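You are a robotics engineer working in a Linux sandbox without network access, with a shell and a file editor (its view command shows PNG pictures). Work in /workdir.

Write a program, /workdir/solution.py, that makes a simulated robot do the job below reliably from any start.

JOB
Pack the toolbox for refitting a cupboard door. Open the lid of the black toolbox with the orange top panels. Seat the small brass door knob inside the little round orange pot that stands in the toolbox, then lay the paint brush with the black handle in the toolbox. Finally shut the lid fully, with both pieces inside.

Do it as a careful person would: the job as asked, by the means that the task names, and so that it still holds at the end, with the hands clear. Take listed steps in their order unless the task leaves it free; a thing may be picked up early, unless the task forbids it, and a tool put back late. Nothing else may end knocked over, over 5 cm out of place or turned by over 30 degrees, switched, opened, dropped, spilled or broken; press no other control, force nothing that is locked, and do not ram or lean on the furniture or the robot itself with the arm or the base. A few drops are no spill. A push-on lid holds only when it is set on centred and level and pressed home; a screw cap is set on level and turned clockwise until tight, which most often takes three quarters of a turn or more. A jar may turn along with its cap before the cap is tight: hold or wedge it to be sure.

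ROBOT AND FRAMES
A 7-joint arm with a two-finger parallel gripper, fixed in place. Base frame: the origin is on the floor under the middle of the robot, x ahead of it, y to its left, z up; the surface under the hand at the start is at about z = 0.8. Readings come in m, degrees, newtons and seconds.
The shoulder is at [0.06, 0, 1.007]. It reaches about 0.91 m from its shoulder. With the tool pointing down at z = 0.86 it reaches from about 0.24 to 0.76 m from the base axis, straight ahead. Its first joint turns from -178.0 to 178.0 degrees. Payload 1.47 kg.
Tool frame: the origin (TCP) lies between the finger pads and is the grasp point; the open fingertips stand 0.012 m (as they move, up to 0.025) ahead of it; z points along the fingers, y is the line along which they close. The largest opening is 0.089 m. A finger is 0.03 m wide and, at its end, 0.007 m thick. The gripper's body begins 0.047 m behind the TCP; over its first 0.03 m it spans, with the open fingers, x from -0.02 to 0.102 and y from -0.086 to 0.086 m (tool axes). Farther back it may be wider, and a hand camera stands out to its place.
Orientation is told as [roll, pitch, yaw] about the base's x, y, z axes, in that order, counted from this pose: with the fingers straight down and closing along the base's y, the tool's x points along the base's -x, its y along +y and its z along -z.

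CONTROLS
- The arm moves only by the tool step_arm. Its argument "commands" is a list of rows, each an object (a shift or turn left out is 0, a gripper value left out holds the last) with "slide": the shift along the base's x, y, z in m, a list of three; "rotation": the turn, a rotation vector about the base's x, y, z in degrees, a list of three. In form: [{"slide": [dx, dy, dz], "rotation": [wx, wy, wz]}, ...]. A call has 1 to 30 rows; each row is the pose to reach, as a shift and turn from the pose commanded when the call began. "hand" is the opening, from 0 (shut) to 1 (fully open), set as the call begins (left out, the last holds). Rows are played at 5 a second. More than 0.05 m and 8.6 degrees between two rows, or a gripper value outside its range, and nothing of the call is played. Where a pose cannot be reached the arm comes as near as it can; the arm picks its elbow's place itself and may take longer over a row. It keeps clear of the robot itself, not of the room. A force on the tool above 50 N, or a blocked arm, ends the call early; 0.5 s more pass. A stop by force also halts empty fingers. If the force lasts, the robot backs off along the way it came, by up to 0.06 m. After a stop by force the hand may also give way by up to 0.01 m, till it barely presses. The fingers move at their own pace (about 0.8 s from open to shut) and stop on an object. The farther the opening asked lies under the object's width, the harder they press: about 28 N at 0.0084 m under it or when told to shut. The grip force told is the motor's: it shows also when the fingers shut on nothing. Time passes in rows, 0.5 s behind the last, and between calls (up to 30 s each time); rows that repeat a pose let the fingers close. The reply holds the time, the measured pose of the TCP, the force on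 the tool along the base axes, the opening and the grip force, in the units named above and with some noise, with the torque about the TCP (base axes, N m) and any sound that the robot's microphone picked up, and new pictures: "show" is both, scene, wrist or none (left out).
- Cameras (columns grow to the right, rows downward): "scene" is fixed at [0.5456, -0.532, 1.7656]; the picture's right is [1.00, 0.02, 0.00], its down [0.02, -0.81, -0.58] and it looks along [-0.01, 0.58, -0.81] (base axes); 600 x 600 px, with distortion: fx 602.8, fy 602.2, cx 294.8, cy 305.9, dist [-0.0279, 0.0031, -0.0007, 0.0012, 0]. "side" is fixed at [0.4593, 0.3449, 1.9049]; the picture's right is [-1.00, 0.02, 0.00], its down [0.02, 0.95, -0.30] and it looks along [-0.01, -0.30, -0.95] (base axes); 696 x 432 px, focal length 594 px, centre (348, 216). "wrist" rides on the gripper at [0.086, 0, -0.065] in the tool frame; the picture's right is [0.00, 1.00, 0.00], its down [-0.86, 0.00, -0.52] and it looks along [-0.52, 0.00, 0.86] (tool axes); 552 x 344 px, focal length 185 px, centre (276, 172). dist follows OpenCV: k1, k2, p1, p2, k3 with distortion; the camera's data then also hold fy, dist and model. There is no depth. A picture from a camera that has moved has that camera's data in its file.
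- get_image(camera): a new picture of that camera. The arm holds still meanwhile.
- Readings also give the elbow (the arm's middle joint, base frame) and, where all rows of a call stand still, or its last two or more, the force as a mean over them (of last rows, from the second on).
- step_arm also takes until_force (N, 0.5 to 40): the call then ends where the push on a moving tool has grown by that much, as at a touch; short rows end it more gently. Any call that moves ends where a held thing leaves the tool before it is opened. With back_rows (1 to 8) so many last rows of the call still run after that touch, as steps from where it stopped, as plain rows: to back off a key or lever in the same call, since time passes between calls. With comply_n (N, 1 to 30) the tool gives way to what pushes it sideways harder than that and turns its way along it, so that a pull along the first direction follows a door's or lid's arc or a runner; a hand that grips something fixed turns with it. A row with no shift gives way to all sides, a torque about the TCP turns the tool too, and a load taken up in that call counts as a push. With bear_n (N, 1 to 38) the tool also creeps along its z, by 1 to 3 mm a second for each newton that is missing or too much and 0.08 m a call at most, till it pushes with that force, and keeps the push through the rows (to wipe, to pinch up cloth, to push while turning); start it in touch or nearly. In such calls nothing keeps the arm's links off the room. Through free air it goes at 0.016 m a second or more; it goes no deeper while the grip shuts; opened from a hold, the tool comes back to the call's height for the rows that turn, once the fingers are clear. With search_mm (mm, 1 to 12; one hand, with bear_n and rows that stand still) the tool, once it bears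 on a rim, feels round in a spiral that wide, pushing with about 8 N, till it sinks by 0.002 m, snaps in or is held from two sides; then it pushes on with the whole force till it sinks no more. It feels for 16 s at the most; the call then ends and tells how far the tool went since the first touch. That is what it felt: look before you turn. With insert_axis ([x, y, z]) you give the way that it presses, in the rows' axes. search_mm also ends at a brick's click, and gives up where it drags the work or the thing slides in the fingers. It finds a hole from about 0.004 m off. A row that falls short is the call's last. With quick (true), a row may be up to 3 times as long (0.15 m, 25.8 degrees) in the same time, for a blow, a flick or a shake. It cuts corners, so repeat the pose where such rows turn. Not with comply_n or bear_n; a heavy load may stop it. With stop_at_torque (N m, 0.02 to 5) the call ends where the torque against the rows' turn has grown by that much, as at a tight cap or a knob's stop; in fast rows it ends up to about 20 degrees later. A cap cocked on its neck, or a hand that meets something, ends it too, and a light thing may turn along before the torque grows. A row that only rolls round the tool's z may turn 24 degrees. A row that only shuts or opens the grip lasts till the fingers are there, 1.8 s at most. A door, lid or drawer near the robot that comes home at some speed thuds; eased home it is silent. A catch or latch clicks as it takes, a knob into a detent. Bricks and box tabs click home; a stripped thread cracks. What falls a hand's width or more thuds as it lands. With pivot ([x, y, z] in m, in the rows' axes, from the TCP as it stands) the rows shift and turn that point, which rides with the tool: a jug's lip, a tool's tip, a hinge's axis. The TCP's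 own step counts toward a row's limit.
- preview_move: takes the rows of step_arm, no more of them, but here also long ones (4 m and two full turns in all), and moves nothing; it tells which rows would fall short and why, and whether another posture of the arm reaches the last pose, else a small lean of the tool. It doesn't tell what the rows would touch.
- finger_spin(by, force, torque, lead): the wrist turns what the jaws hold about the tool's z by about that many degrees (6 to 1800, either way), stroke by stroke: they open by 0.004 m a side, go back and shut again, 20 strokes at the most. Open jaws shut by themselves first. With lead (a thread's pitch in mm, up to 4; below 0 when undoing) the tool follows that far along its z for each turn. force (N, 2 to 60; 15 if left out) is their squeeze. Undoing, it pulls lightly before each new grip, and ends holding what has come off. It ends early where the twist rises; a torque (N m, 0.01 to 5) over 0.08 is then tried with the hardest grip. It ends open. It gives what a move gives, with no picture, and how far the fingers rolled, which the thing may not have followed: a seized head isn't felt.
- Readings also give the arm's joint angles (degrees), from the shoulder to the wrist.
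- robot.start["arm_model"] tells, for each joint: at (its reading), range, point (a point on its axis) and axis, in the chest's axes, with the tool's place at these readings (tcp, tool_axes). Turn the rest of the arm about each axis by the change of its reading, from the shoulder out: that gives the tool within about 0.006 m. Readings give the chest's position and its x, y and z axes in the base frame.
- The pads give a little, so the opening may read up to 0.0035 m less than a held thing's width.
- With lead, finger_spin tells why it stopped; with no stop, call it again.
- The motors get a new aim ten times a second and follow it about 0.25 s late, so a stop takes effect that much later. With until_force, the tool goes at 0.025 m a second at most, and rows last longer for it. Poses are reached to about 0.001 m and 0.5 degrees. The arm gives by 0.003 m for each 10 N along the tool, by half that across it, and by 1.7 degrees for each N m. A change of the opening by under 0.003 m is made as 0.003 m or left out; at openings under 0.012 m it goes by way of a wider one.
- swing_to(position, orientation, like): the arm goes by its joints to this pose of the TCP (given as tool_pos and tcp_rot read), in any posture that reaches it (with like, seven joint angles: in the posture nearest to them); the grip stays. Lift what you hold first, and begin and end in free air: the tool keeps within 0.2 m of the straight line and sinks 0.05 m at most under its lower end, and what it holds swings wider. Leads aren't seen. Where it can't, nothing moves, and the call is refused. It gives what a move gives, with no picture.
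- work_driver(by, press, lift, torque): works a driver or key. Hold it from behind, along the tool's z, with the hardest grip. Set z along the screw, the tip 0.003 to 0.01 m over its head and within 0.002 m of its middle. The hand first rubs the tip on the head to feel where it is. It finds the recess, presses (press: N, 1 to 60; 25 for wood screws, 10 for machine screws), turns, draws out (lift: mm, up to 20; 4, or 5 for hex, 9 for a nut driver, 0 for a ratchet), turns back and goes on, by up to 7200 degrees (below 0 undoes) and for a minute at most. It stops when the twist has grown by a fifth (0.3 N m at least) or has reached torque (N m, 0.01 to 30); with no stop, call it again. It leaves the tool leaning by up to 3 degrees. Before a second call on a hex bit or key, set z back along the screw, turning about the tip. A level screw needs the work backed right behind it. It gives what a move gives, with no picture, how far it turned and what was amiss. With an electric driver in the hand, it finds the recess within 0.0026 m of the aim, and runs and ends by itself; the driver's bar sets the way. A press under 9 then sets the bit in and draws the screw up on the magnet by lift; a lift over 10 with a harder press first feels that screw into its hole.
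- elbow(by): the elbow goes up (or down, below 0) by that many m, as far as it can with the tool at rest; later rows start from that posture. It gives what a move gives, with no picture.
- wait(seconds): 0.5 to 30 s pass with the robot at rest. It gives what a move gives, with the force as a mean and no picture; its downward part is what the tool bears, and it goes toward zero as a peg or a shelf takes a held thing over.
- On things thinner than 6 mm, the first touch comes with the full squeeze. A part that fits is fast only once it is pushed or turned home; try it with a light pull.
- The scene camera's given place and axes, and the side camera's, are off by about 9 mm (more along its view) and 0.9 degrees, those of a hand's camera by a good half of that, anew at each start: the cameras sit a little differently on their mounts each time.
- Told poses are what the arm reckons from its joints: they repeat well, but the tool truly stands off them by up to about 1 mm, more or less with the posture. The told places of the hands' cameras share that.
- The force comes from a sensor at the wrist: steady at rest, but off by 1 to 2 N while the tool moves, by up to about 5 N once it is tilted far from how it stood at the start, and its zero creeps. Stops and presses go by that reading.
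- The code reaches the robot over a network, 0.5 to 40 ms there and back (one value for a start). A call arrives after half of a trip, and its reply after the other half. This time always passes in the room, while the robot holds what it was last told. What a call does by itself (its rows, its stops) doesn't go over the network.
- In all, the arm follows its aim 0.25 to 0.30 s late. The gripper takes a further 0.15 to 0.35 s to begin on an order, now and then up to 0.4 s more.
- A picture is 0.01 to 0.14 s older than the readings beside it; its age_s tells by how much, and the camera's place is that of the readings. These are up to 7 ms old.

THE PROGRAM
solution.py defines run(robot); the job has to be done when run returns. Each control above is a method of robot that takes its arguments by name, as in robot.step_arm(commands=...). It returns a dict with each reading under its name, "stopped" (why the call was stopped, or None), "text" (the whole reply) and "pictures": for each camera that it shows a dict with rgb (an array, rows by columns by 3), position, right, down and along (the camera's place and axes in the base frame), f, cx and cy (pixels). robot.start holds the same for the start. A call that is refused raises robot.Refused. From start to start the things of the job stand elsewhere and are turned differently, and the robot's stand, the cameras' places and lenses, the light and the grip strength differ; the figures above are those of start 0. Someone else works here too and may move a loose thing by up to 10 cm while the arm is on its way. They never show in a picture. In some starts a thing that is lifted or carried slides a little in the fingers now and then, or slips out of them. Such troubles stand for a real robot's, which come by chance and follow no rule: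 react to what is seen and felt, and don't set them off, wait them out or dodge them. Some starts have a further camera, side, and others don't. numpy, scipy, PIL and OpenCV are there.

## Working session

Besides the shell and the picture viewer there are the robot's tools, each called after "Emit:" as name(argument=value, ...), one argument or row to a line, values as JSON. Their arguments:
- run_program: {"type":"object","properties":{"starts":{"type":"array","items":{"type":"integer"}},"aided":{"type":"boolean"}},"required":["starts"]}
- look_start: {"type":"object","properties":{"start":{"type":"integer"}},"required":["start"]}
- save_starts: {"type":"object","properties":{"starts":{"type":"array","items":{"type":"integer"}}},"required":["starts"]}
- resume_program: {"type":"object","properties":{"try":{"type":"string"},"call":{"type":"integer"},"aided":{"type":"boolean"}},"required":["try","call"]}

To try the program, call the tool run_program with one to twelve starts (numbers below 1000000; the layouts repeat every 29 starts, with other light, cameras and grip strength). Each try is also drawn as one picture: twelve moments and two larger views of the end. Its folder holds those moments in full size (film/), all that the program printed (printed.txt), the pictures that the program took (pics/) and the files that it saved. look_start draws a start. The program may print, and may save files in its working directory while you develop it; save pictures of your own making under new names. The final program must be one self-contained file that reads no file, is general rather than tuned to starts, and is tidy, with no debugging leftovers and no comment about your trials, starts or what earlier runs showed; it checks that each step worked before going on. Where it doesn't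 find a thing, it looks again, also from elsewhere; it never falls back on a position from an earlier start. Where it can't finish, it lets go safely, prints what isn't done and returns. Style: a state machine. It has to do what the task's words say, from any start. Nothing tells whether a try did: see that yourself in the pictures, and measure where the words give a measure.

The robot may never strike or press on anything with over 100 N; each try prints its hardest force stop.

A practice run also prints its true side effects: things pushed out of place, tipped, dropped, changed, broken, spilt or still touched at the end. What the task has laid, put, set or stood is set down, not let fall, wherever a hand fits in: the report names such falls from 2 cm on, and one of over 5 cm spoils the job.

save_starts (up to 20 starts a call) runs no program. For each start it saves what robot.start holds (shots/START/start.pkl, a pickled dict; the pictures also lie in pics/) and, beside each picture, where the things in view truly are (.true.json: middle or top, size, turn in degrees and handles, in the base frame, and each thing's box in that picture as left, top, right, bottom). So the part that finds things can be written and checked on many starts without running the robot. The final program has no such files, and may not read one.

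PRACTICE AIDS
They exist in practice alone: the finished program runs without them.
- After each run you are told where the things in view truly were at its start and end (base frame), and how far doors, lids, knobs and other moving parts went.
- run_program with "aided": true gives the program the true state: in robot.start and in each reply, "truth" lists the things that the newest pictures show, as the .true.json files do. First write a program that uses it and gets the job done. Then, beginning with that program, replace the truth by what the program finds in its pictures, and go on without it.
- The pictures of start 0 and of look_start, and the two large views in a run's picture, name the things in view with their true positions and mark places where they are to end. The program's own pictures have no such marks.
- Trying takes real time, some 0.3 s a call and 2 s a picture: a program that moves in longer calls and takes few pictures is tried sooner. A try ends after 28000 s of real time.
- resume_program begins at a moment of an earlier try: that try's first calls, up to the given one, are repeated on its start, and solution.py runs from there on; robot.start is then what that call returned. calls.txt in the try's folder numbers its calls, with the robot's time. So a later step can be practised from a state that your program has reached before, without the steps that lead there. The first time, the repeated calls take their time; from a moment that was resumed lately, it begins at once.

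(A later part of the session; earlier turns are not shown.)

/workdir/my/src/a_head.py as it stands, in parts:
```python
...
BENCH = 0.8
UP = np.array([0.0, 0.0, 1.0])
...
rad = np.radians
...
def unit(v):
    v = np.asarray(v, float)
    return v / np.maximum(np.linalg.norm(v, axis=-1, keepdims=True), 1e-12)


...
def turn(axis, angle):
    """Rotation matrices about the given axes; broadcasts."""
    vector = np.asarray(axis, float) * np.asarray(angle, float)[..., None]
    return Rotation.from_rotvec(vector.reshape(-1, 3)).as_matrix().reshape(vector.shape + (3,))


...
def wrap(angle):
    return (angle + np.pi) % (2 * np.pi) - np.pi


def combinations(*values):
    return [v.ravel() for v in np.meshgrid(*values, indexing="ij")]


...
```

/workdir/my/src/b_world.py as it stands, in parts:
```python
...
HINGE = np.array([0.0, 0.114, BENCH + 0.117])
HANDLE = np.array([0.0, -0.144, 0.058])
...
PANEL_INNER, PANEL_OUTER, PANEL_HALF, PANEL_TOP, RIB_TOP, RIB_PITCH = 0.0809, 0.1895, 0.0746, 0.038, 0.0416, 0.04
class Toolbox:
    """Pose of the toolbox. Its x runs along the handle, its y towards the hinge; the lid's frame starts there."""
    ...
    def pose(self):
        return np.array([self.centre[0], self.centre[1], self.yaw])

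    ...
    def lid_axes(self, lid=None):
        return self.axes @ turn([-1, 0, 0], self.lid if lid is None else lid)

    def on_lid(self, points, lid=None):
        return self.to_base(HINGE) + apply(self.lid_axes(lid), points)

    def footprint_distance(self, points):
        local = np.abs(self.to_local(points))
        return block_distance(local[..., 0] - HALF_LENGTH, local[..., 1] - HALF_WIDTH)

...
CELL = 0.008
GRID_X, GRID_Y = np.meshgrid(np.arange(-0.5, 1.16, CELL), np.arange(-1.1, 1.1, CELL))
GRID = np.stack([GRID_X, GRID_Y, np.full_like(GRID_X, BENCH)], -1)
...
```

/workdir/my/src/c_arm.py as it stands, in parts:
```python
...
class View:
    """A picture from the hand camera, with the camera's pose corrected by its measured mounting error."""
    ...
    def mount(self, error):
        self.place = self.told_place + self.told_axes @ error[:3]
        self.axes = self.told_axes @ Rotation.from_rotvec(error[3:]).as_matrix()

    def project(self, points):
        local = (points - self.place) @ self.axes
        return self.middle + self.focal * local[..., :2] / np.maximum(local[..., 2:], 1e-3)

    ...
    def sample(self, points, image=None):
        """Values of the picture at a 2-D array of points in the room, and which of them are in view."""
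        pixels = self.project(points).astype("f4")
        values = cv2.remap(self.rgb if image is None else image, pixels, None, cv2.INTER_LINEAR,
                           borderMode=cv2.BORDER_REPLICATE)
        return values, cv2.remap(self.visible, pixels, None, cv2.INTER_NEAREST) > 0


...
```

Emit:
run_program(
  starts=[29,30,32,37,39,40,47,50,54,56],
  aided=true,
)

```text
start 29: the program ran to its end; ended at 41 s after 43 calls; force stops 0; side effects: none; picture: runs/015_start29/film.png
truly, at the start (base frame, m): toolbox lid middle [0.685, -0.025, 0.935], turned to -0.0 degrees (shut 0.0, open 105.0); cupboard knob middle [0.334, 0.272, 0.817], turned 109.0 degrees; paint brush middle [0.455, -0.041, 0.808], turned -88.0 degrees; toolbox middle [0.685, -0.025, 0.857], turned -90.0 degrees
truly, at the end (base frame, m): toolbox lid middle [0.685, -0.025, 0.935], turned to -0.0 degrees (shut 0.0, open 105.0); cupboard knob middle [0.334, 0.272, 0.817], turned 109.0 degrees; paint brush middle [0.455, -0.041, 0.808], turned -88.0 degrees; toolbox middle [0.685, -0.025, 0.857], turned -90.0 degrees; paint brush middle [0.52, -0.051, 0.808], turned -93.0 degrees; paper strip middle [0.493, -0.03, 0.8], its own corners [[0.561, 0.14, 0.8], [0.426, 0.14, 0.8], [0.425, -0.2, 0.8], [0.56, -0.2, 0.8]], 100% lying open; paint kettle middle [0.317, -0.12, 0.843], turned 180.0 degrees; paper sheet middle [0.315, 0.075, 0.8], its own corners [[0.387, 0.192, 0.8], [0.201, 0.153, 0.8], [0.242, -0.043, 0.8], [0.428, -0.003, 0.801]], 100% lying open; stirring stick middle [0.34, 0.105, 0.803], turned -109.0 degrees; stirring stick middle [0.304, 0.117, 0.803], turned -109.0 degrees; stirring stick middle [0.268, 0.129, 0.803], turned -107.0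 degrees
truly, parts that move: toolbox lid turns from 0 (shut) to 105 (open) degrees: -0 at the start, -0 to -0 on the way, -0 at the end; ultrasonic bath start button slides from 0 (shut) to 4 (open) mm: -0 at the start, -0 to -0 on the way, -0 at the end; fuse tester switch turns from 0 (shut) to 56 (open) degrees: -0 at the start, -0 to -0 on the way, -0 at the end
59 s real, 41 sim

start 30: the program ran to its end; ended at 40 s after 42 calls; force stops 0; side effects: none; picture: runs/015_start30/film.png
truly, at the start (base frame, m): toolbox lid middle [0.798, -0.053, 0.935], turned to -0.0 degrees (shut 0.0, open 105.0); cupboard knob middle [0.373, 0.373, 0.817], turned 18.0 degrees; paint brush middle [0.455, -0.041, 0.808], turned -88.0 degrees; toolbox middle [0.798, -0.053, 0.857], turned 90.0 degrees
truly, at the end (base frame, m): toolbox lid middle [0.798, -0.053, 0.935], turned to -0.0 degrees (shut 0.0, open 105.0); cupboard knob middle [0.373, 0.373, 0.817], turned 18.0 degrees; back box middle [0.803, 0.072, 0.828], turned 0.0 degrees; paint brush middle [0.455, -0.041, 0.808], turned -88.0 degrees; toolbox middle [0.798, -0.053, 0.857], turned 90.0 degrees; paint brush middle [0.52, -0.051, 0.808], turned -93.0 degrees; paper strip middle [0.493, -0.03, 0.8], its own corners [[0.561, 0.14, 0.8], [0.426, 0.14, 0.8], [0.425, -0.2, 0.8], [0.56, -0.2, 0.8]], 100% lying open; paint kettle middle [0.317, -0.12, 0.843], turned 180.0 degrees; paper sheet middle [0.315, 0.075, 0.8], its own corners [[0.387, 0.192, 0.8], [0.201, 0.153, 0.8], [0.242, -0.043, 0.8], [0.428, -0.003, 0.801]], 100% lying open; stirring stick middle [0.34, 0.105, 0.803], turned -109.0 degrees; stirring stick middle [0.304, 0.117, 0.803], turned -109.0 degrees;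 stirring stick middle [0.268, 0.129, 0.803], turned -107.0 degrees; cross screwdriver middle [0.798, -0.123, 0.821], turned 90.0 degrees
truly, parts that move: toolbox lid turns from 0 (shut) to 105 (open) degrees: -0 at the start, -0 to -0 on the way, -0 at the end; ultrasonic bath start button slides from 0 (shut) to 4 (open) mm: -0 at the start, -0 to -0 on the way, -0 at the end; fuse tester switch turns from 0 (shut) to 56 (open) degrees: -0 at the start, -0 to -0 on the way, -0 at the end
59 s real, 40 sim

start 32: the program ran to its end; ended at 41 s after 42 calls; force stops 0; side effects: none; picture: runs/015_start32/film.png
truly, at the start (base frame, m): toolbox lid middle [0.456, -0.179, 0.935], turned to -0.0 degrees (shut 0.0, open 105.0); cupboard knob middle [0.441, -0.715, 0.817], turned 102.0 degrees; back box middle [0.58, -0.163, 0.828], turned -80.0 degrees; paint brush middle [0.698, -0.427, 0.808], turned 47.0 degrees; toolbox middle [0.456, -0.179, 0.857], turned 10.0 degrees; ultrasonic bath start button middle [0.224, -0.455, 0.881], slid to -0.0 (shut 0.0, open 0.004)
truly, at the end (base frame, m): toolbox lid middle [0.456, -0.179, 0.935], turned to -0.0 degrees (shut 0.0, open 105.0); cupboard knob middle [0.441, -0.715, 0.817], turned 102.0 degrees; back box middle [0.58, -0.163, 0.828], turned -80.0 degrees; paint brush middle [0.698, -0.427, 0.808], turned 47.0 degrees; toolbox middle [0.456, -0.179, 0.857], turned 10.0 degrees; paint brush middle [0.658, -0.373, 0.808], turned 42.0 degrees; paper strip middle [0.663, -0.408, 0.8], its own corners [[0.495, -0.48, 0.8], [0.59, -0.575, 0.8], [0.831, -0.335, 0.8], [0.735, -0.24, 0.8]], 100% lying open; paint kettle middle [0.851, -0.468, 0.843], turned -45.0 degrees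; stirring stick middle [0.676, -0.611, 0.803], turned 26.0 degrees; paper sheet middle [0.715, -0.608, 0.8], its own corners [[0.58, -0.64, 0.8], [0.74, -0.744, 0.8], [0.849, -0.576, 0.8], [0.689, -0.472, 0.801]], 100% lying open; stirring stick middle [0.693, -0.645, 0.803], turned 26.0 degrees; stirring stick middle [0.709, -0.679, 0.803], turned 28.0 degrees
truly, parts that move: toolbox lid turns from 0 (shut) to 105 (open) degrees: -0 at the start, -0 to -0 on the way, -0 at the end; ultrasonic bath start button slides from 0 (shut) to 4 (open) mm: -0 at the start, -0 to -0 on the way, -0 at the end; fuse tester switch turns from 0 (shut) to 56 (open) degrees: -0 at the start, -0 to -0 on the way, -0 at the end
58 s real, 41 sim

start 37: the program ran to its end; ended at 38 s after 41 calls; force stops 0; side effects: none; picture: runs/015_start37/film.png
truly, at the start (base frame, m): toolbox lid middle [0.315, -0.351, 0.935], turned to -0.0 degrees (shut 0.0, open 105.0); cupboard knob middle [0.898, -0.183, 0.817], turned -135.0 degrees; paint brush middle [0.606, -0.114, 0.808], turned 132.0 degrees; toolbox middle [0.315, -0.351, 0.857], turned -167.0 degrees
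truly, at the end (base frame, m): toolbox lid middle [0.315, -0.351, 0.935], turned to -0.0 degrees (shut 0.0, open 105.0); cupboard knob middle [0.898, -0.183, 0.817], turned -135.0 degrees; paint brush middle [0.606, -0.114, 0.808], turned 132.0 degrees; toolbox middle [0.315, -0.351, 0.857], turned -167.0 degrees; paper strip middle [0.549, -0.115, 0.8], its own corners [[0.622, -0.283, 0.8], [0.717, -0.188, 0.8], [0.477, 0.053, 0.8], [0.381, -0.043, 0.8]], 100% lying open; paint brush middle [0.515, -0.12, 0.808], turned 132.0 degrees; stirring stick middle [0.753, -0.103, 0.803], turned 116.0 degrees; paint kettle middle [0.61, 0.073, 0.843], turned 45.0 degrees; paper sheet middle [0.75, -0.064, 0.8], its own corners [[0.782, -0.198, 0.8], [0.885, -0.039, 0.8], [0.718, 0.071, 0.8], [0.614, -0.089, 0.8]], 100% lying open; stirring stick middle [0.787, -0.086, 0.803], turned 116.0 degrees; stirring stick middle [0.821, -0.069, 0.803], turned 118.0 degrees
truly, parts that move: toolbox lid turns from 0 (shut) to 105 (open) degrees: -0 at the start, -0 to -0 on the way, -0 at the end; ultrasonic bath start button slides from 0 (shut) to 4 (open) mm: -0 at the start, -0 to -0 on the way, -0 at the end
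54 s real, 38 sim

start 39: the program ran to its end; ended at 41 s after 43 calls; force stops 0; side effects: none; picture: runs/015_start39/film.png
truly, at the start (base frame, m): toolbox lid middle [0.43, 0.33, 0.935], turned to -0.0 degrees (shut 0.0, open 105.0); cupboard knob middle [0.863, -0.028, 0.817], turned -139.0 degrees; paint brush middle [0.805, 0.308, 0.808], turned 94.0 degrees; toolbox middle [0.43, 0.33, 0.857], turned 78.0 degrees; ultrasonic bath plug middle [0.292, -0.12, 0.93], turned 90.0 degrees
truly, at the end (base frame, m): toolbox lid middle [0.43, 0.33, 0.935], turned to -0.0 degrees (shut 0.0, open 105.0); cupboard knob middle [0.863, -0.028, 0.817], turned -139.0 degrees; paint brush middle [0.805, 0.308, 0.808], turned 94.0 degrees; toolbox middle [0.43, 0.33, 0.857], turned 78.0 degrees; ultrasonic bath start button middle [0.48, 0.037, 0.881], slid to -0.0 (shut 0.0, open 0.004); paper strip middle [0.757, 0.38, 0.8], its own corners [[0.689, 0.21, 0.8], [0.824, 0.21, 0.8], [0.824, 0.55, 0.8], [0.69, 0.55, 0.8]], 100% lying open; paint brush middle [0.729, 0.401, 0.808], turned 87.0 degrees; stirring stick middle [0.91, 0.245, 0.803], turned 71.0 degrees; paper sheet middle [0.935, 0.275, 0.8], its own corners [[0.863, 0.158, 0.8], [1.049, 0.197, 0.8], [1.007, 0.392, 0.8], [0.821, 0.353, 0.8]], 100% lying open; stirring stick middle [0.946, 0.233, 0.803], turned 71.0 degrees; finished tray middle [0.73, -0.06, 0.82], turned 90.0 degrees
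truly, parts that move: toolbox lid turns from 0 (shut) to 105 (open) degrees: -0 at the start, -0 to -0 on the way, -0 at the end; hot air station switch turns from 0 (shut) to 56 (open) degrees: -0 at the start, -0 to -0 on the way, -0 at the end; fuse tester switch turns from 0 (shut) to 56 (open) degrees: -0 at the start, -0 to -0 on the way, -0 at the end; hot air station heat dial turns from 0 (shut) to 180 (open) degrees: 0 at the start, 0 to 0 on the way, 0 at the end; ultrasonic bath start button slides from 0 (shut) to 4 (open) mm: -0 at the start, -0 to -0 on the way, -0 at the end; tag printer print button slides from 0 (shut) to 4 (open) mm: -0 at the start, -0 to -0 on the way, -0 at the end; tag printer lid turns from 0 (shut) to 100 (open) degrees: -0 at the start, -0 to -0 on the way, -0 at the end
59 s real, 41 sim

start 40: the program ran to its end; ended at 36 s after 42 calls; force stops 0; side effects: none; picture: runs/015_start40/film.png
truly, at the start (base frame, m): toolbox lid middle [0.455, 0.173, 0.935], turned to -0.0 degrees (shut 0.0, open 105.0); cupboard knob middle [0.914, -0.182, 0.817], turned -31.0 degrees; paint brush middle [0.804, 0.306, 0.808], turned -89.0 degrees; toolbox middle [0.455, 0.173, 0.857], turned 111.0 degrees
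truly, at the end (base frame, m): toolbox lid middle [0.455, 0.173, 0.935], turned to -0.0 degrees (shut 0.0, open 105.0); cupboard knob middle [0.914, -0.182, 0.817], turned -31.0 degrees; paint brush middle [0.804, 0.306, 0.808], turned -89.0 degrees; toolbox middle [0.455, 0.173, 0.857], turned 111.0 degrees; paint brush middle [0.73, 0.201, 0.808], turned 87.0 degrees; paper strip middle [0.757, 0.18, 0.8], its own corners [[0.689, 0.01, 0.8], [0.824, 0.01, 0.8], [0.825, 0.35, 0.8], [0.69, 0.35, 0.8]], 100% lying open; paint kettle middle [0.933, 0.27, 0.843], turned 0.0 degrees; stirring stick middle [0.91, 0.045, 0.803], turned 71.0 degrees; paper sheet middle [0.935, 0.075, 0.8], its own corners [[0.863, -0.042, 0.8], [1.049, -0.003, 0.8], [1.008, 0.192, 0.8], [0.822, 0.153, 0.801]], 100% lying open; stirring stick middle [0.946, 0.033, 0.803], turned 71.0 degrees; stirring stick middle [0.982, 0.021, 0.803], turned 73.0 degrees
truly, parts that move: toolbox lid turns from 0 (shut) to 105 (open) degrees: -0 at the start, -0 to -0 on the way, -0 at the end; ultrasonic bath start button slides from 0 (shut) to 4 (open) mm: -0 at the start, -0 to -0 on the way, -0 at the end; hot air station switch turns from 0 (shut) to 56 (open) degrees: -0 at the start, -0 to -0 on the way, -0 at the end; hot air station heat dial turns from 0 (shut) to 180 (open) degrees: 0 at the start, 0 to 0 on the way, 0 at the end; fuse tester switch turns from 0 (shut) to 56 (open) degrees: -0 at the start, -0 to -0 on the way, -0 at the end
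51 s real, 36 sim

start 47: the program ran to its end; ended at 42 s after 42 calls; force stops 0; side effects: none; picture: runs/015_start47/film.png
truly, at the start (base frame, m): toolbox lid middle [0.438, 0.185, 0.935], turned to -0.0 degrees (shut 0.0, open 105.0); cupboard knob middle [0.815, -0.212, 0.817], turned -126.0 degrees; paint brush middle [0.795, 0.191, 0.808], turned 92.0 degrees; toolbox middle [0.438, 0.185, 0.857], turned 126.0 degrees
truly, at the end (base frame, m): toolbox lid middle [0.438, 0.185, 0.935], turned to -0.0 degrees (shut 0.0, open 105.0); cupboard knob middle [0.815, -0.212, 0.817], turned -126.0 degrees; paint brush middle [0.795, 0.191, 0.808], turned 92.0 degrees; toolbox middle [0.438, 0.185, 0.857], turned 126.0 degrees; paint brush middle [0.73, 0.201, 0.808], turned 87.0 degrees; paper strip middle [0.757, 0.18, 0.8], its own corners [[0.689, 0.01, 0.8], [0.824, 0.01, 0.8], [0.825, 0.35, 0.8], [0.69, 0.35, 0.8]], 100% lying open; paint kettle middle [0.933, 0.27, 0.843], turned 0.0 degrees; stirring stick middle [0.91, 0.045, 0.803], turned 71.0 degrees; paper sheet middle [0.935, 0.075, 0.8], its own corners [[0.863, -0.042, 0.8], [1.049, -0.003, 0.8], [1.008, 0.192, 0.8], [0.822, 0.153, 0.801]], 100% lying open; stirring stick middle [0.946, 0.033, 0.803], turned 71.0 degrees; stirring stick middle [0.982, 0.021, 0.803], turned 73.0 degrees
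truly, parts that move: toolbox lid turns from 0 (shut) to 105 (open) degrees: -0 at the start, -0 to -0 on the way, -0 at the end; ultrasonic bath start button slides from 0 (shut) to 4 (open) mm: -0 at the start, -0 to -0 on the way, -0 at the end; hot air station switch turns from 0 (shut) to 56 (open) degrees: -0 at the start, -0 to -0 on the way, -0 at the end; hot air station heat dial turns from 0 (shut) to 180 (open) degrees: 0 at the start, 0 to 0 on the way, 0 at the end; fuse tester switch turns from 0 (shut) to 56 (open) degrees: -0 at the start, -0 to -0 on the way, -0 at the end
60 s real, 42 sim

start 50: the program ran to its end; ended at 39 s after 42 calls; force stops 0; side effects: none; picture: runs/015_start50/film.png
truly, at the start (base frame, m): toolbox lid middle [0.754, -0.003, 0.935], turned to -0.0 degrees (shut 0.0, open 105.0); cupboard knob middle [0.269, 0.261, 0.817], turned -33.0 degrees; paint brush middle [0.446, 0.044, 0.808], turned 96.0 degrees; toolbox middle [0.754, -0.003, 0.857], turned -103.0 degrees; stirring stick middle [0.34, 0.105, 0.803], turned -109.0 degrees; stirring stick middle [0.304, 0.117, 0.803], turned -109.0 degrees; stirring stick middle [0.268, 0.129, 0.803], turned -107.0 degrees; finished tray middle [0.52, 0.41, 0.82], turned -90.0 degrees
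truly, at the end (base frame, m): toolbox lid middle [0.754, -0.003, 0.935], turned to -0.0 degrees (shut 0.0, open 105.0); cupboard knob middle [0.269, 0.261, 0.817], turned -33.0 degrees; paint brush middle [0.446, 0.044, 0.808], turned 96.0 degrees; toolbox middle [0.754, -0.003, 0.857], turned -103.0 degrees; paper strip middle [0.493, -0.03, 0.8], its own corners [[0.561, 0.14, 0.8], [0.426, 0.14, 0.8], [0.425, -0.2, 0.8], [0.56, -0.2, 0.8]], 100% lying open; paint brush middle [0.52, -0.051, 0.808], turned -93.0 degrees; stirring stick middle [0.34, 0.105, 0.803], turned -109.0 degrees; paper sheet middle [0.315, 0.075, 0.8], its own corners [[0.387, 0.192, 0.8], [0.201, 0.153, 0.8], [0.242, -0.043, 0.8], [0.428, -0.003, 0.801]], 100% lying open; stirring stick middle [0.304, 0.117, 0.803], turned -109.0 degrees; paint kettle middle [0.317, -0.12, 0.843], turned 180.0 degrees; stirring stick middle [0.268, 0.129, 0.803], turned -107.0 degrees
truly, parts that move: toolbox lid turns from 0 (shut) to 105 (open) degrees: -0 at the start, -0 to -0 on the way, -0 at the end; ultrasonic bath start button slides from 0 (shut) to 4 (open) mm: -0 at the start, -0 to -0 on the way, -0 at the end; fuse tester switch turns from 0 (shut) to 56 (open) degrees: -0 at the start, -0 to -0 on the way, -0 at the end
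55 s real, 38 sim

start 54: the program ran to its end; ended at 40 s after 42 calls; force stops 0; side effects: none; picture: runs/015_start54/film.png
truly, at the start (base frame, m): toolbox lid middle [0.591, -0.15, 0.935], turned to -0.0 degrees (shut 0.0, open 105.0); cupboard knob middle [0.561, -0.648, 0.817], turned 105.0 degrees; paint brush middle [0.677, -0.475, 0.808], turned -124.0 degrees; toolbox middle [0.591, -0.15, 0.857], turned 41.0 degrees; ultrasonic bath start button middle [0.295, -0.384, 0.881], slid to -0.0 (shut 0.0, open 0.004)
truly, at the end (base frame, m): toolbox lid middle [0.591, -0.15, 0.935], turned to -0.0 degrees (shut 0.0, open 105.0); cupboard knob middle [0.561, -0.648, 0.817], turned 105.0 degrees; paint brush middle [0.677, -0.475, 0.808], turned -124.0 degrees; toolbox middle [0.591, -0.15, 0.857], turned 41.0 degrees; ultrasonic bath start button middle [0.295, -0.384, 0.881], slid to -0.0 (shut 0.0, open 0.004); paper strip middle [0.733, -0.337, 0.8], its own corners [[0.565, -0.409, 0.8], [0.661, -0.505, 0.8], [0.901, -0.264, 0.8], [0.806, -0.169, 0.8]], 100% lying open; paint brush middle [0.729, -0.303, 0.808], turned 42.0 degrees; stirring stick middle [0.746, -0.541, 0.803], turned 26.0 degrees; finished tray middle [0.403, -0.629, 0.82], turned 45.0 degrees; ultrasonic bath middle [0.23, -0.435, 0.855], turned 45.0 degrees; stirring stick middle [0.763, -0.575, 0.803], turned 26.0 degrees; paper sheet middle [0.785, -0.537, 0.8], its own corners [[0.651, -0.569, 0.8], [0.81, -0.673, 0.8], [0.919, -0.505, 0.8], [0.76, -0.402, 0.801]], 100% lying open
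truly, parts that move: toolbox lid turns from 0 (shut) to 105 (open) degrees: -0 at the start, -0 to -0 on the way, -0 at the end; ultrasonic bath start button slides from 0 (shut) to 4 (open) mm: -0 at the start, -0 to -0 on the way, -0 at the end; fuse tester switch turns from 0 (shut) to 56 (open) degrees: -0 at the start, -0 to -0 on the way, -0 at the end; hot air station switch turns from 0 (shut) to 56 (open) degrees: -0 at the start, -0 to -0 on the way, -0 at the end; hot air station heat dial turns from 0 (shut) to 180 (open) degrees: 0 at the start, 0 to 0 on the way, 0 at the end
52 s real, 40 sim

start 56: the program ran to its end; ended at 36 s after 41 calls; force stops 0; side effects: none; picture: runs/015_start56/film.png
truly, at the start (base frame, m): toolbox lid middle [0.118, -0.526, 0.935], turned to -0.0 degrees (shut 0.0, open 105.0); cupboard knob middle [0.345, -0.676, 0.817], turned 89.0 degrees; paint brush middle [0.395, -0.459, 0.808], turned 92.0 degrees; toolbox middle [0.118, -0.526, 0.857], turned -93.0 degrees; paint brush middle [0.33, -0.449, 0.808], turned 87.0 degrees
truly, at the end (base frame, m): toolbox lid middle [0.118, -0.526, 0.935], turned to -0.0 degrees (shut 0.0, open 105.0); cupboard knob middle [0.345, -0.676, 0.817], turned 89.0 degrees; back box middle [0.107, -0.651, 0.828], turned 177.0 degrees; paint brush middle [0.395, -0.459, 0.808], turned 92.0 degrees; toolbox middle [0.118, -0.526, 0.857], turned -93.0 degrees; paint brush middle [0.33, -0.449, 0.808], turned 87.0 degrees; paper strip middle [0.357, -0.47, 0.8], its own corners [[0.289, -0.64, 0.8], [0.424, -0.64, 0.8], [0.425, -0.3, 0.8], [0.29, -0.3, 0.8]], 100% lying open; paint kettle middle [0.533, -0.38, 0.843], turned 0.0 degrees; paper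 sheet middle [0.535, -0.575, 0.8], its own corners [[0.463, -0.692, 0.8], [0.649, -0.653, 0.8], [0.608, -0.458, 0.8], [0.422, -0.497, 0.801]], 100% lying open; stirring stick middle [0.51, -0.605, 0.803], turned 71.0 degrees; stirring stick middle [0.546, -0.617, 0.803], turned 71.0 degrees; stirring stick middle [0.582, -0.629, 0.803], turned 73.0 degrees; cross screwdriver middle [0.121, -0.456, 0.821], turned -93.0 degrees
truly, parts that move: toolbox lid turns from 0 (shut) to 105 (open) degrees: -0 at the start, -0 to -0 on the way, -0 at the end; ultrasonic bath start button slides from 0 (shut) to 4 (open) mm: -0 at the start, -0 to -0 on the way, -0 at the end
49 s real, 36 sim
```

```bash
ls /workdir/runs | tail -10
```

```text
015_start29
015_start30
015_start32
015_start37
015_start39
015_start40
015_start47
015_start50
015_start54
015_start56
```

```bash
cd /workdir/my
cat > src/d_box.py <<'E'


# ---------------------------------------------------------------- finding the toolbox

def warmth(rgb):
    """How orange a colour is, whatever its brightness."""
    return (rgb[..., 0] - rgb[..., 2]) / (rgb.sum(-1) + 40)


def patch(centre, reach, step):
    """A square grid of level points about a centre."""
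    x, y = np.meshgrid(*[np.arange(-reach, reach + step / 2, step)] * 2)
    return np.stack([x, y, 0 * x], -1) + centre


def mosaic(views, points):
    """Colours at a grid of points: the median over the views that show them, NaN where none does."""
    colours, seen = (np.array(a) for a in zip(*[view.sample(points) for view in views]))
    colours = np.sort(np.where(seen[..., None], colours, np.nan), axis=0)
    count = seen.sum(0)[None, ..., None]
    return sum(np.take_along_axis(colours, np.maximum(count - k, 0) // 2, 0)[0] for k in (0, 1)) / 2


def lid_samples():
    """Points in the lid's frame on the orange panels and on the dark top around them."""
    x, y = combinations([-.175, -.135, -.095, .095, .135, .175], [-.06, -.02, .02, .06])
    on = np.stack([x, y - HINGE[1], np.full_like(x, PANEL_TOP)], -1)
    x, y = np.hstack([combinations([-.175, -.135, -.095, .095, .135, .175], [-.09, .09]),
                      combinations([-.203, -.066, .066, .203], [-.06, 0, .06])])
    return on, np.stack([x, y - HINGE[1], np.full_like(x, PANEL_TOP - 0.003)], -1)


def search_panels(views, poses, lid):
    """The one of these box poses whose panels fall best on orange, and the contrast found there."""
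    axes = turn(UP, poses[:, 2])
    means = []
    for samples in lid_samples():
        local = HINGE + samples @ turn([-1, 0, 0], lid).T
        points = np.swapaxes(axes @ local.T, 1, 2) + (poses * [1, 1, 0])[:, None]
        total, count = 0.0, 4.0
        for view in views:
            values, seen = view.sample(points, np.minimum(warmth(view.rgb), 0.25))
            total, count = total + (values * seen).sum(1), count + seen.sum(1)
        means.append(total / count)
    contrast = means[0] - means[1]
    return Toolbox(*poses[contrast.argmax()], lid), contrast.max()


def poses_near(pose, reach, step, yaws):
    shifts = np.arange(-reach, reach + step / 2, step)
    return pose + np.column_stack(combinations(shifts, shifts, rad(yaws)))


def find_shut_box(views):
    """Rough pose of the shut toolbox anywhere in the views, up to a half turn; None if it is not there."""
    points = GRID + (HINGE[2] + PANEL_TOP - BENCH) * UP
    orange = np.nan_to_num(warmth(mosaic(views, points))).clip(0, 0.25).astype("f4")
    best = (0.0, None)
    for yaw in rad(np.arange(0, 180, 4)):
        x, y, _ = np.moveaxis(np.abs(patch(0, 0.24, CELL) @ turn(UP, yaw)), -1, 0)
        panel = (x > PANEL_INNER) & (x < PANEL_OUTER) & (y < PANEL_HALF)
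        rest = (x < 0.21) & (y < 0.11) & ~panel
        score = cv2.filter2D(orange, -1, panel / panel.sum() - rest / rest.sum())
        if score.max() > best[0]:
            best = (score.max(), Toolbox(*points.reshape(-1, 3)[score.argmax(), :2], yaw))
    return best[1] if best[0] > 0.09 else None


def panel_marks():
    """Points on the panels' edges and ribs in the lid's frame, with the line's direction and outward normal."""
    marks = []
    for side in (1, -1):
        for x in side * np.linspace(PANEL_INNER + 0.018, PANEL_OUTER - 0.018, 6):
            marks += [(x, y, RIB_TOP, 1, 0, 0, 0, 0, 0) for y in (-RIB_PITCH, 0, RIB_PITCH)]
            marks += [(x, s * PANEL_HALF, PANEL_TOP, 1, 0, 0, 0, s, 0) for s in (1, -1)]
        for y in (-0.061, -0.052, -0.026, -0.014, 0.014, 0.026, 0.052, 0.061):
            marks += [(side * x, y, PANEL_TOP, 0, 1, 0, side * s, 0, 0) for x, s in ((PANEL_INNER, -1), (PANEL_OUTER, 1))]
    marks = np.array(marks)
    return marks[:, :3] - [0, HINGE[1], 0], marks[:, 3:6], marks[:, 6:]


def measure_marks(view, box, reach):
    """Where the panels' edges and ribs show in a view, searched within reach pixels of where they should."""
    local, along, outward = panel_marks()
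    points = box.on_lid(local)
    pixels = view.project(points)
    tangent = unit(view.project(box.on_lid(local + 0.001 * along)) - pixels)
    normal = tangent[:, ::-1] * [-1, 1]
    is_rib = ~outward.any(1)
    normal[((view.project(box.on_lid(local + 0.001 * outward)) - pixels) * normal).sum(1) < 0] *= -1
    offsets = np.arange(-reach - 3, reach + 3.01, 0.25)
    line = pixels[:, None] + offsets[:, None] * normal[:, None]
    red = sum(ndimage.map_coordinates(view.rgb[..., 0], np.moveaxis(line + k * tangent[:, None], -1, 0)[::-1], order=1)
              for k in (-1, 0, 1)) / 3
    response = np.where(is_rib[:, None], 12 * ndimage.gaussian_filter1d(red, 6, order=2),
                        -ndimage.gaussian_filter1d(red, 3, order=1))
    peak = response[:, 12:-12].argmax(1) + 12
    before, top, after = (response[np.arange(len(peak)), peak + k] for k in (-1, 0, 1))
    offset = offsets[peak] + 0.125 * (before - after) / np.minimum(before - 2 * top + after, -1e-9)
    facing = unit(view.place - points) @ box.lid_axes()[:, 2] > 0.45
    good = view.sample(points[None])[1][0] & facing & (top > 2.5) & (np.abs(offset) < reach - 0.3)
    return local[good], (pixels + offset[:, None] * normal)[good], normal[good]


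def fit_box(views, box, mount_error=None, free_lid=False):
    """Refines the box's pose on the panels' edges; given a mount error to start from, it refines that too.

    Returns the box (None if too few edges fit) and the mount error.
    """
    start = np.concatenate([box.pose(), [box.lid], np.zeros(6) if mount_error is None else mount_error])
    free = np.array([True] * 3 + [free_lid] + [mount_error is not None] * 6)
    values = start.copy()

    def model(chosen):
        values[free] = chosen
        if mount_error is not None:
            for view in views:
                view.mount(values[4:])
        return Toolbox(*values[:4])

    def misfit(chosen):
        trial = model(chosen)
        gaps = [((view.project(trial.on_lid(local)) - pixels) * normal).sum(1)
                for view, (local, pixels, normal) in zip(views, marks)]
        return np.concatenate(gaps + [5 * (values - start)])

    for reach in (7, 5, 3, 2):
        marks = [measure_marks(view, model(values[free]), reach) for view in views]
        result = least_squares(misfit, values[free], loss="cauchy", f_scale=0.15 * reach, x_scale=1e-3, max_nfev=15)
        box = model(result.x)
    fitting = (np.abs(result.fun[:-len(start)]) < 0.7).sum()
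    return (box if fitting >= 30 and fitting > 0.6 * len(result.fun) else None), values[4:]


def facing_right_way(views, box):
    """The panels look the same after a half turn; the handle, which lies towards the front, tells which way it is."""
    x, y = np.meshgrid(np.linspace(-0.04, 0.04, 17), np.linspace(-0.014, 0.014, 15))
    strip = HANDLE + np.stack([x, y, 0 * x], -1)
    options, relief = [box, Toolbox(*box.pose() + [0, 0, np.pi])], [0.0, 0.0]
    for view in views:
        samples = [view.sample(option.on_lid(strip)) for option in options]
        if all(seen.all() for _, seen in samples):
            for i, (colours, _) in enumerate(samples):
                relief[i] += np.abs(np.diff(np.log(colours.mean((1, 2)) + 10))).sum()
    return options[int(np.argmax(relief))], max(relief) / (min(relief) + 1e-6)
E
cat > build.sh <<'E'
#!/bin/sh
cd /workdir/my; cat src/[a-w]_*.py > sol.py
E
chmod +x build.sh; ./build.sh
cat > dat.py <<'E'
import pickle,glob,time,sys
from sol import *
np.set_printoptions(precision=4,suppress=True,linewidth=170)
def load(d):
    V,T=pickle.load(open(d+'/data.pkl','rb')); return [View(p,{k:np.array(v) if k!='width' else v for k,v in r.items()}) for p,r in V],T
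DIRS=sorted(glob.glob('/workdir/runs/015_*'))
def save(ims,cols,name='v.png'):
    H=max(i.shape[0] for i in ims);W=max(i.shape[1] for i in ims)
    ims=[np.pad(np.nan_to_num(i).clip(0,255).astype('u1'),((0,H-i.shape[0]+2),(0,W-i.shape[1]+2),(0,0))) for i in ims]
    while len(ims)%cols: ims.append(ims[0]*0)
    cv2.imwrite('/workdir/my/'+name,np.vstack([np.hstack(ims[i:i+cols]) for i in range(0,len(ims),cols)])[...,::-1])
E
cat > t3.py <<'E'
from dat import *
out={}
for d in DIRS:
    V,T=load(d); t=time.time(); b0=find_shut_box(V[:14]); b1,m1=fit_box(V[:14],b0,np.zeros(6)); b2,m=fit_box(V[:16],b1,m1); b,c=facing_right_way(V[:16],b2); c1=facing_right_way(V[:14],b2)[1]
    tb=T['toolbox'][0]; e=lambda b:np.round([*(1000*(b.centre[:2]-tb['centre'][:2])),np.degrees(wrap(b.yaw-rad(tb['yaw'])))],1)
    print(d[-2:],e(b0),e(b1),e(b),'%.1f %.1f'%(c,c1),np.round(1000*m,1),np.round(1000*(m-m1),1),'%.1f'%(time.time()-t)); out[d]=(b.pose(),m)
pickle.dump(out,open('cal.pkl','wb'))
E
python3 t3.py
```

```text
29 [  7.  -3. 178.] [  0.4  -1.1 180. ] [ 0.7 -1.4 -0. ] 11.2 14.9 [-2.9 -0.7  9.5 -4.8 -1.   1.5] [ 0.3 -0.5 -0.3 -0.4 -0.2  0.3] 0.6
30 [-2.  1.  2.] [ 2.1 -2.5 -0.1] [ 1.  -1.6 -0.1] 8.7 11.4 [ 0.3 -0.4  0.7  2.9  1.2 -3.8] [-1.2  0.9  0.6  0.   0.7 -1. ] 0.5
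32 [4. 7. 2.] [ 1.1  0.6 -0.5] [ 1.7  1.2 -0.4] 7.8 8.0 [  0.2   1.8 -11.8  -7.2   1.   16.2] [-0.6 -0.3 -0.4 -0.2  0.  -1.7] 0.6
37 [ -7.   3. 179.] [ -1.3  -0.3 179.7] [-1.3 -0.2 -0.2] 8.3 9.5 [ -4.   -5.7 -12.    2.9  -1.2   1.2] [-0.1  0.   0.1 -0.3  0.  -0.1] 0.5
39 [-2.  2. -2.] [1.  1.  0.5] [-0.7  0.1  0.4] 7.4 8.8 [ 3.6 -3.6 -5.5  0.  11.9 -4.5] [-0.4  2.1  0.9  0.4 -0.2  0.3] 0.6
40 [-3. -1.  1.] [-2.   2.   0.2] [-0.9  0.7 -0. ] 7.4 8.7 [-3.6  1.1 -2.4  3.2 12.8 -4.7] [ 1.9 -0.6 -0.4 -0.2 -1.7  2.3] 0.5
47 [-2. -5.  2.] [-0.8 -0.2  0.4] [-0.8  0.2  0.4] 4.4 4.3 [-0.7  4.6 -9.   0.6 -0.7 -1.6] [-0.3 -0.4 -0.1 -0.4  0.2 -0.5] 0.5
50 [ -6.   7. 179.] [  -1.1    1.4 -179.6] [-1.  -0.7  0.3] 10.7 16.5 [ 3.8 -0.5  2.3  1.  -2.2  7.3] [ 2.2 -0.3 -0.4 -0.7 -1.3  2.3] 0.5
54 [-3.  2. -1.] [-0.   0.1  0.2] [-0.3  0.3  0.2] 11.6 13.3 [ 2.7 -4.3  7.  -1.1  6.3  6.5] [-0.  -0.1  0.1 -0.7 -0.2 -0.4] 0.5
56 [  -2.   -6. -179.] [  -2.4    0.8 -179.9] [-0.6 -0.4  0.1] 9.8 12.7 [ 3.6  1.1  7.6  2.  -3.6  7. ] [-2.6  0.2 -0.2  4.1  3.  -1.3] 0.6
```

```bash
cd /workdir/my
cat > t4.py <<'E'
from dat import *
cal=pickle.load(open('cal.pkl','rb'))
def texture(v):
    g=np.log(v.rgb+25); ch=[g.mean(-1),2*(g[...,0]-g[...,2]),2*(g[...,1]-g[...,0])]
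    b=np.stack([cv2.GaussianBlur(c,(0,0),0.9)-cv2.GaussianBlur(c,(0,0),2.5) for c in ch],-1)
    e=cv2.GaussianBlur((b*b).sum(-1),(0,0),3)
    out=np.dstack([b/np.sqrt(e+0.015**2)[...,None],np.ones_like(e)])
    return out*cv2.erode(v.visible,np.ones((5,5),'u1'))[...,None]
def sweep(V,levels):
    S=[];tex=[texture(v) for v in V]; step=CELL/2; H,W=2*GRID.shape[0],2*GRID.shape[1]
    for z in levels:
        tot=np.zeros((H,W,4),'f4'); sq=np.zeros((H,W),'f4')
        for v,t in zip(V,tex):
            K=np.array([[v.focal,0,v.middle[0]],[0,v.focal,v.middle[1]],[0,0,1]])
            Hm=K@v.axes.T@np.column_stack([[step,0,0],[0,step,0],GRID[0,0]+[-step/2,-step/2,z-BENCH]-v.place])
            w=cv2.warpPerspective(t,Hm,(W,H),flags=cv2.WARP_INVERSE_MAP|cv2.INTER_LINEAR)
            tot+=w; sq+=cv2.transform(w*w,np.array([[1,1,1,0.]]))
        n=tot[...,3]; s=cv2.transform(tot*tot,np.array([[1,1,1,0.]]))-sq
        sc=cv2.GaussianBlur(s,(0,0),1.5)/cv2.GaussianBlur(n*(n-1)+4,(0,0),1.5)
        S.append(cv2.resize(sc,None,fx=.5,fy=.5,interpolation=cv2.INTER_AREA))
    return np.array(S)
ims=[]
for d in [DIRS[i] for i in map(int,sys.argv[1:])]:
    V,T=load(d); p,m=cal[d]
    for v in V: v.mount(m)
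    t=time.time(); lv=np.arange(0.76,1.07,0.008); S=sweep(V[:14],lv); print(time.time()-t); np.save('/tmp/S%s.npy'%d[-2:],S)
    mo=mosaic(V[:14],GRID); h=lv[S.argmax(0)]; c=S.max(0)
    col=cv2.applyColorMap(((h-.76)/.3*255).clip(0,255).astype('u1'),cv2.COLORMAP_TURBO)[...,::-1]
    for im in (255*(np.nan_to_num(mo)/255)**.7,col*(c>0.2)[...,None],col*(c>0.35)[...,None]): ims.append(cv2.resize(im[:,50:].astype('u1'),None,fx=2,fy=2,interpolation=cv2.INTER_NEAREST))
save(ims,6)
E
python3 t4.py 0 2 4 5
```

```text
1.7480623722076416
1.791600227355957
1.7084250450134277
1.6791236400604248
```

View /workdir/my/v.png

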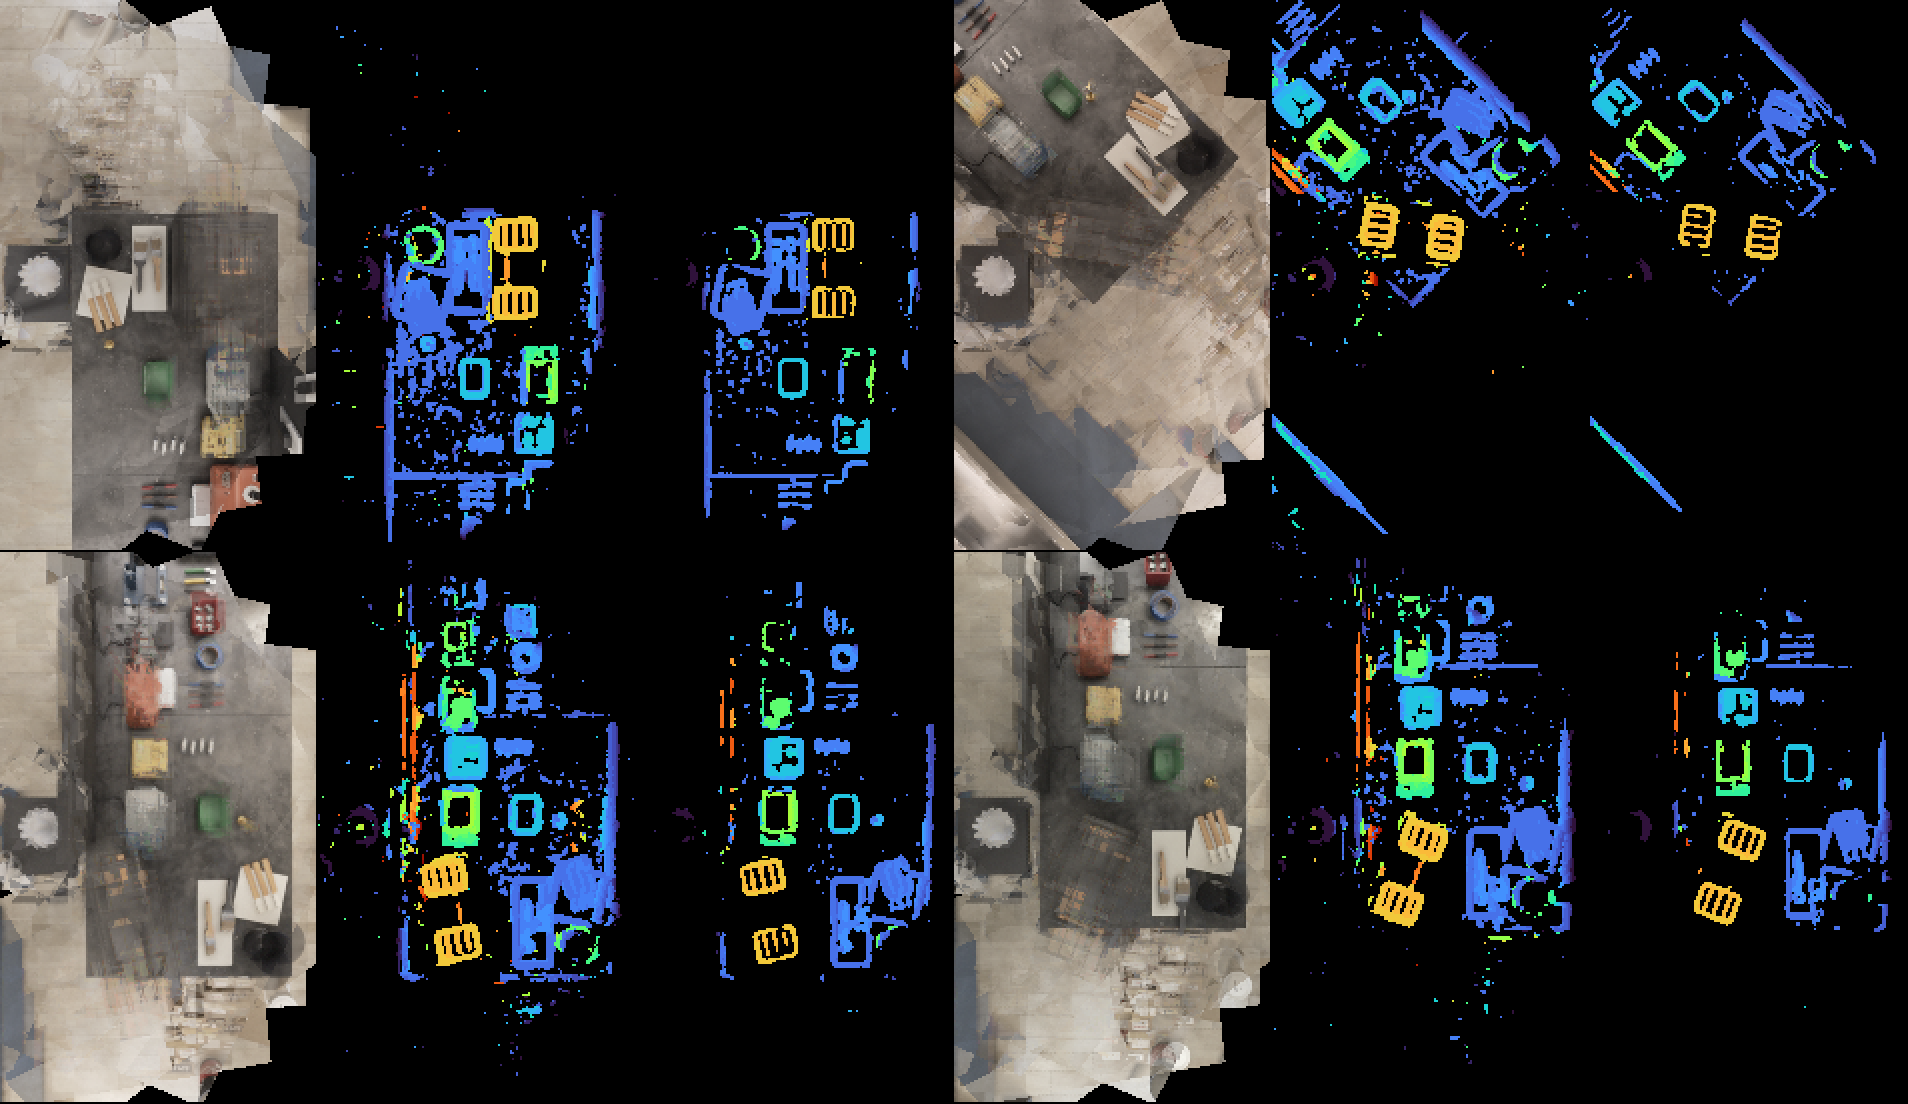

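```bash
cd /workdir/my
cat > t5.py <<'E'
from dat import *
cal=pickle.load(open('cal.pkl','rb'))
ims=[]
for d in DIRS:
    V,T=load(d); p,m=cal[d]
    for v in V: v.mount(m)
    box=Toolbox(*p)
    mo=mosaic(V[:14],GRID+0.08*UP).mean(-1)
    ref=np.nanmedian(mosaic(V[:14],box.on_lid(lid_samples()[1])[None]).mean(-1))
    k=np.array(T['paint kettle'][0]['centre']) if 'paint kettle' in T else None
    m0=mosaic(V[:14],GRID).mean(-1)
    ring=(box.footprint_distance(GRID)>0.05)&(box.footprint_distance(GRID)<0.3)&(m0<1.6*ref)
    print(d[-2:],ref,np.nanpercentile(m0[ring],[5,25,50,75]),None if k is None else np.nanpercentile(mo[np.hypot(GRID_X-k[0],GRID_Y-k[1])<0.07],[10,50,90]))
    im=cv2.applyColorMap(np.nan_to_num(mo/ref*160,nan=255).clip(0,255).astype('u1'),cv2.COLORMAP_TURBO)[...,::-1]
    ims.append(cv2.resize(im[:,30:],None,fx=2,fy=2,interpolation=cv2.INTER_NEAREST))
save(ims,5)
E
python3 t5.py
```

```text
29 57.286377 [16.3733 39.8353 49.5911 61.7894] [ 9.2724 12.5885 17.6892]
30 51.67611 [19.2741 37.634  46.8669 59.012 ] [ 9.4264 12.6797 17.5729]
32 46.612793 [18.1811 32.1092 38.7057 50.0495] [ 7.6253  9.988  19.444 ]
37 53.61084 [22.1918 40.2107 53.6165 67.4258] [10.7484 13.7956 20.4951]
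39 64.555176 [29.2258 43.4893 51.7617 66.8242] None
40 46.61914 [21.2992 33.6348 40.8853 49.4899] [ 8.9807 11.7396 22.4686]
47 40.299477 [21.5679 29.3069 35.18   42.8461] [ 7.9203 10.0659 18.0707]
50 51.53109 [15.2685 36.6098 47.9173 58.9235] [ 9.5995 13.2389 17.8856]
54 57.2487 [25.3518 41.3506 52.0033 62.9104] None
56 52.938316 [18.9081 39.1888 52.5729 66.7111] [10.7487 14.3857 24.124 ]
```

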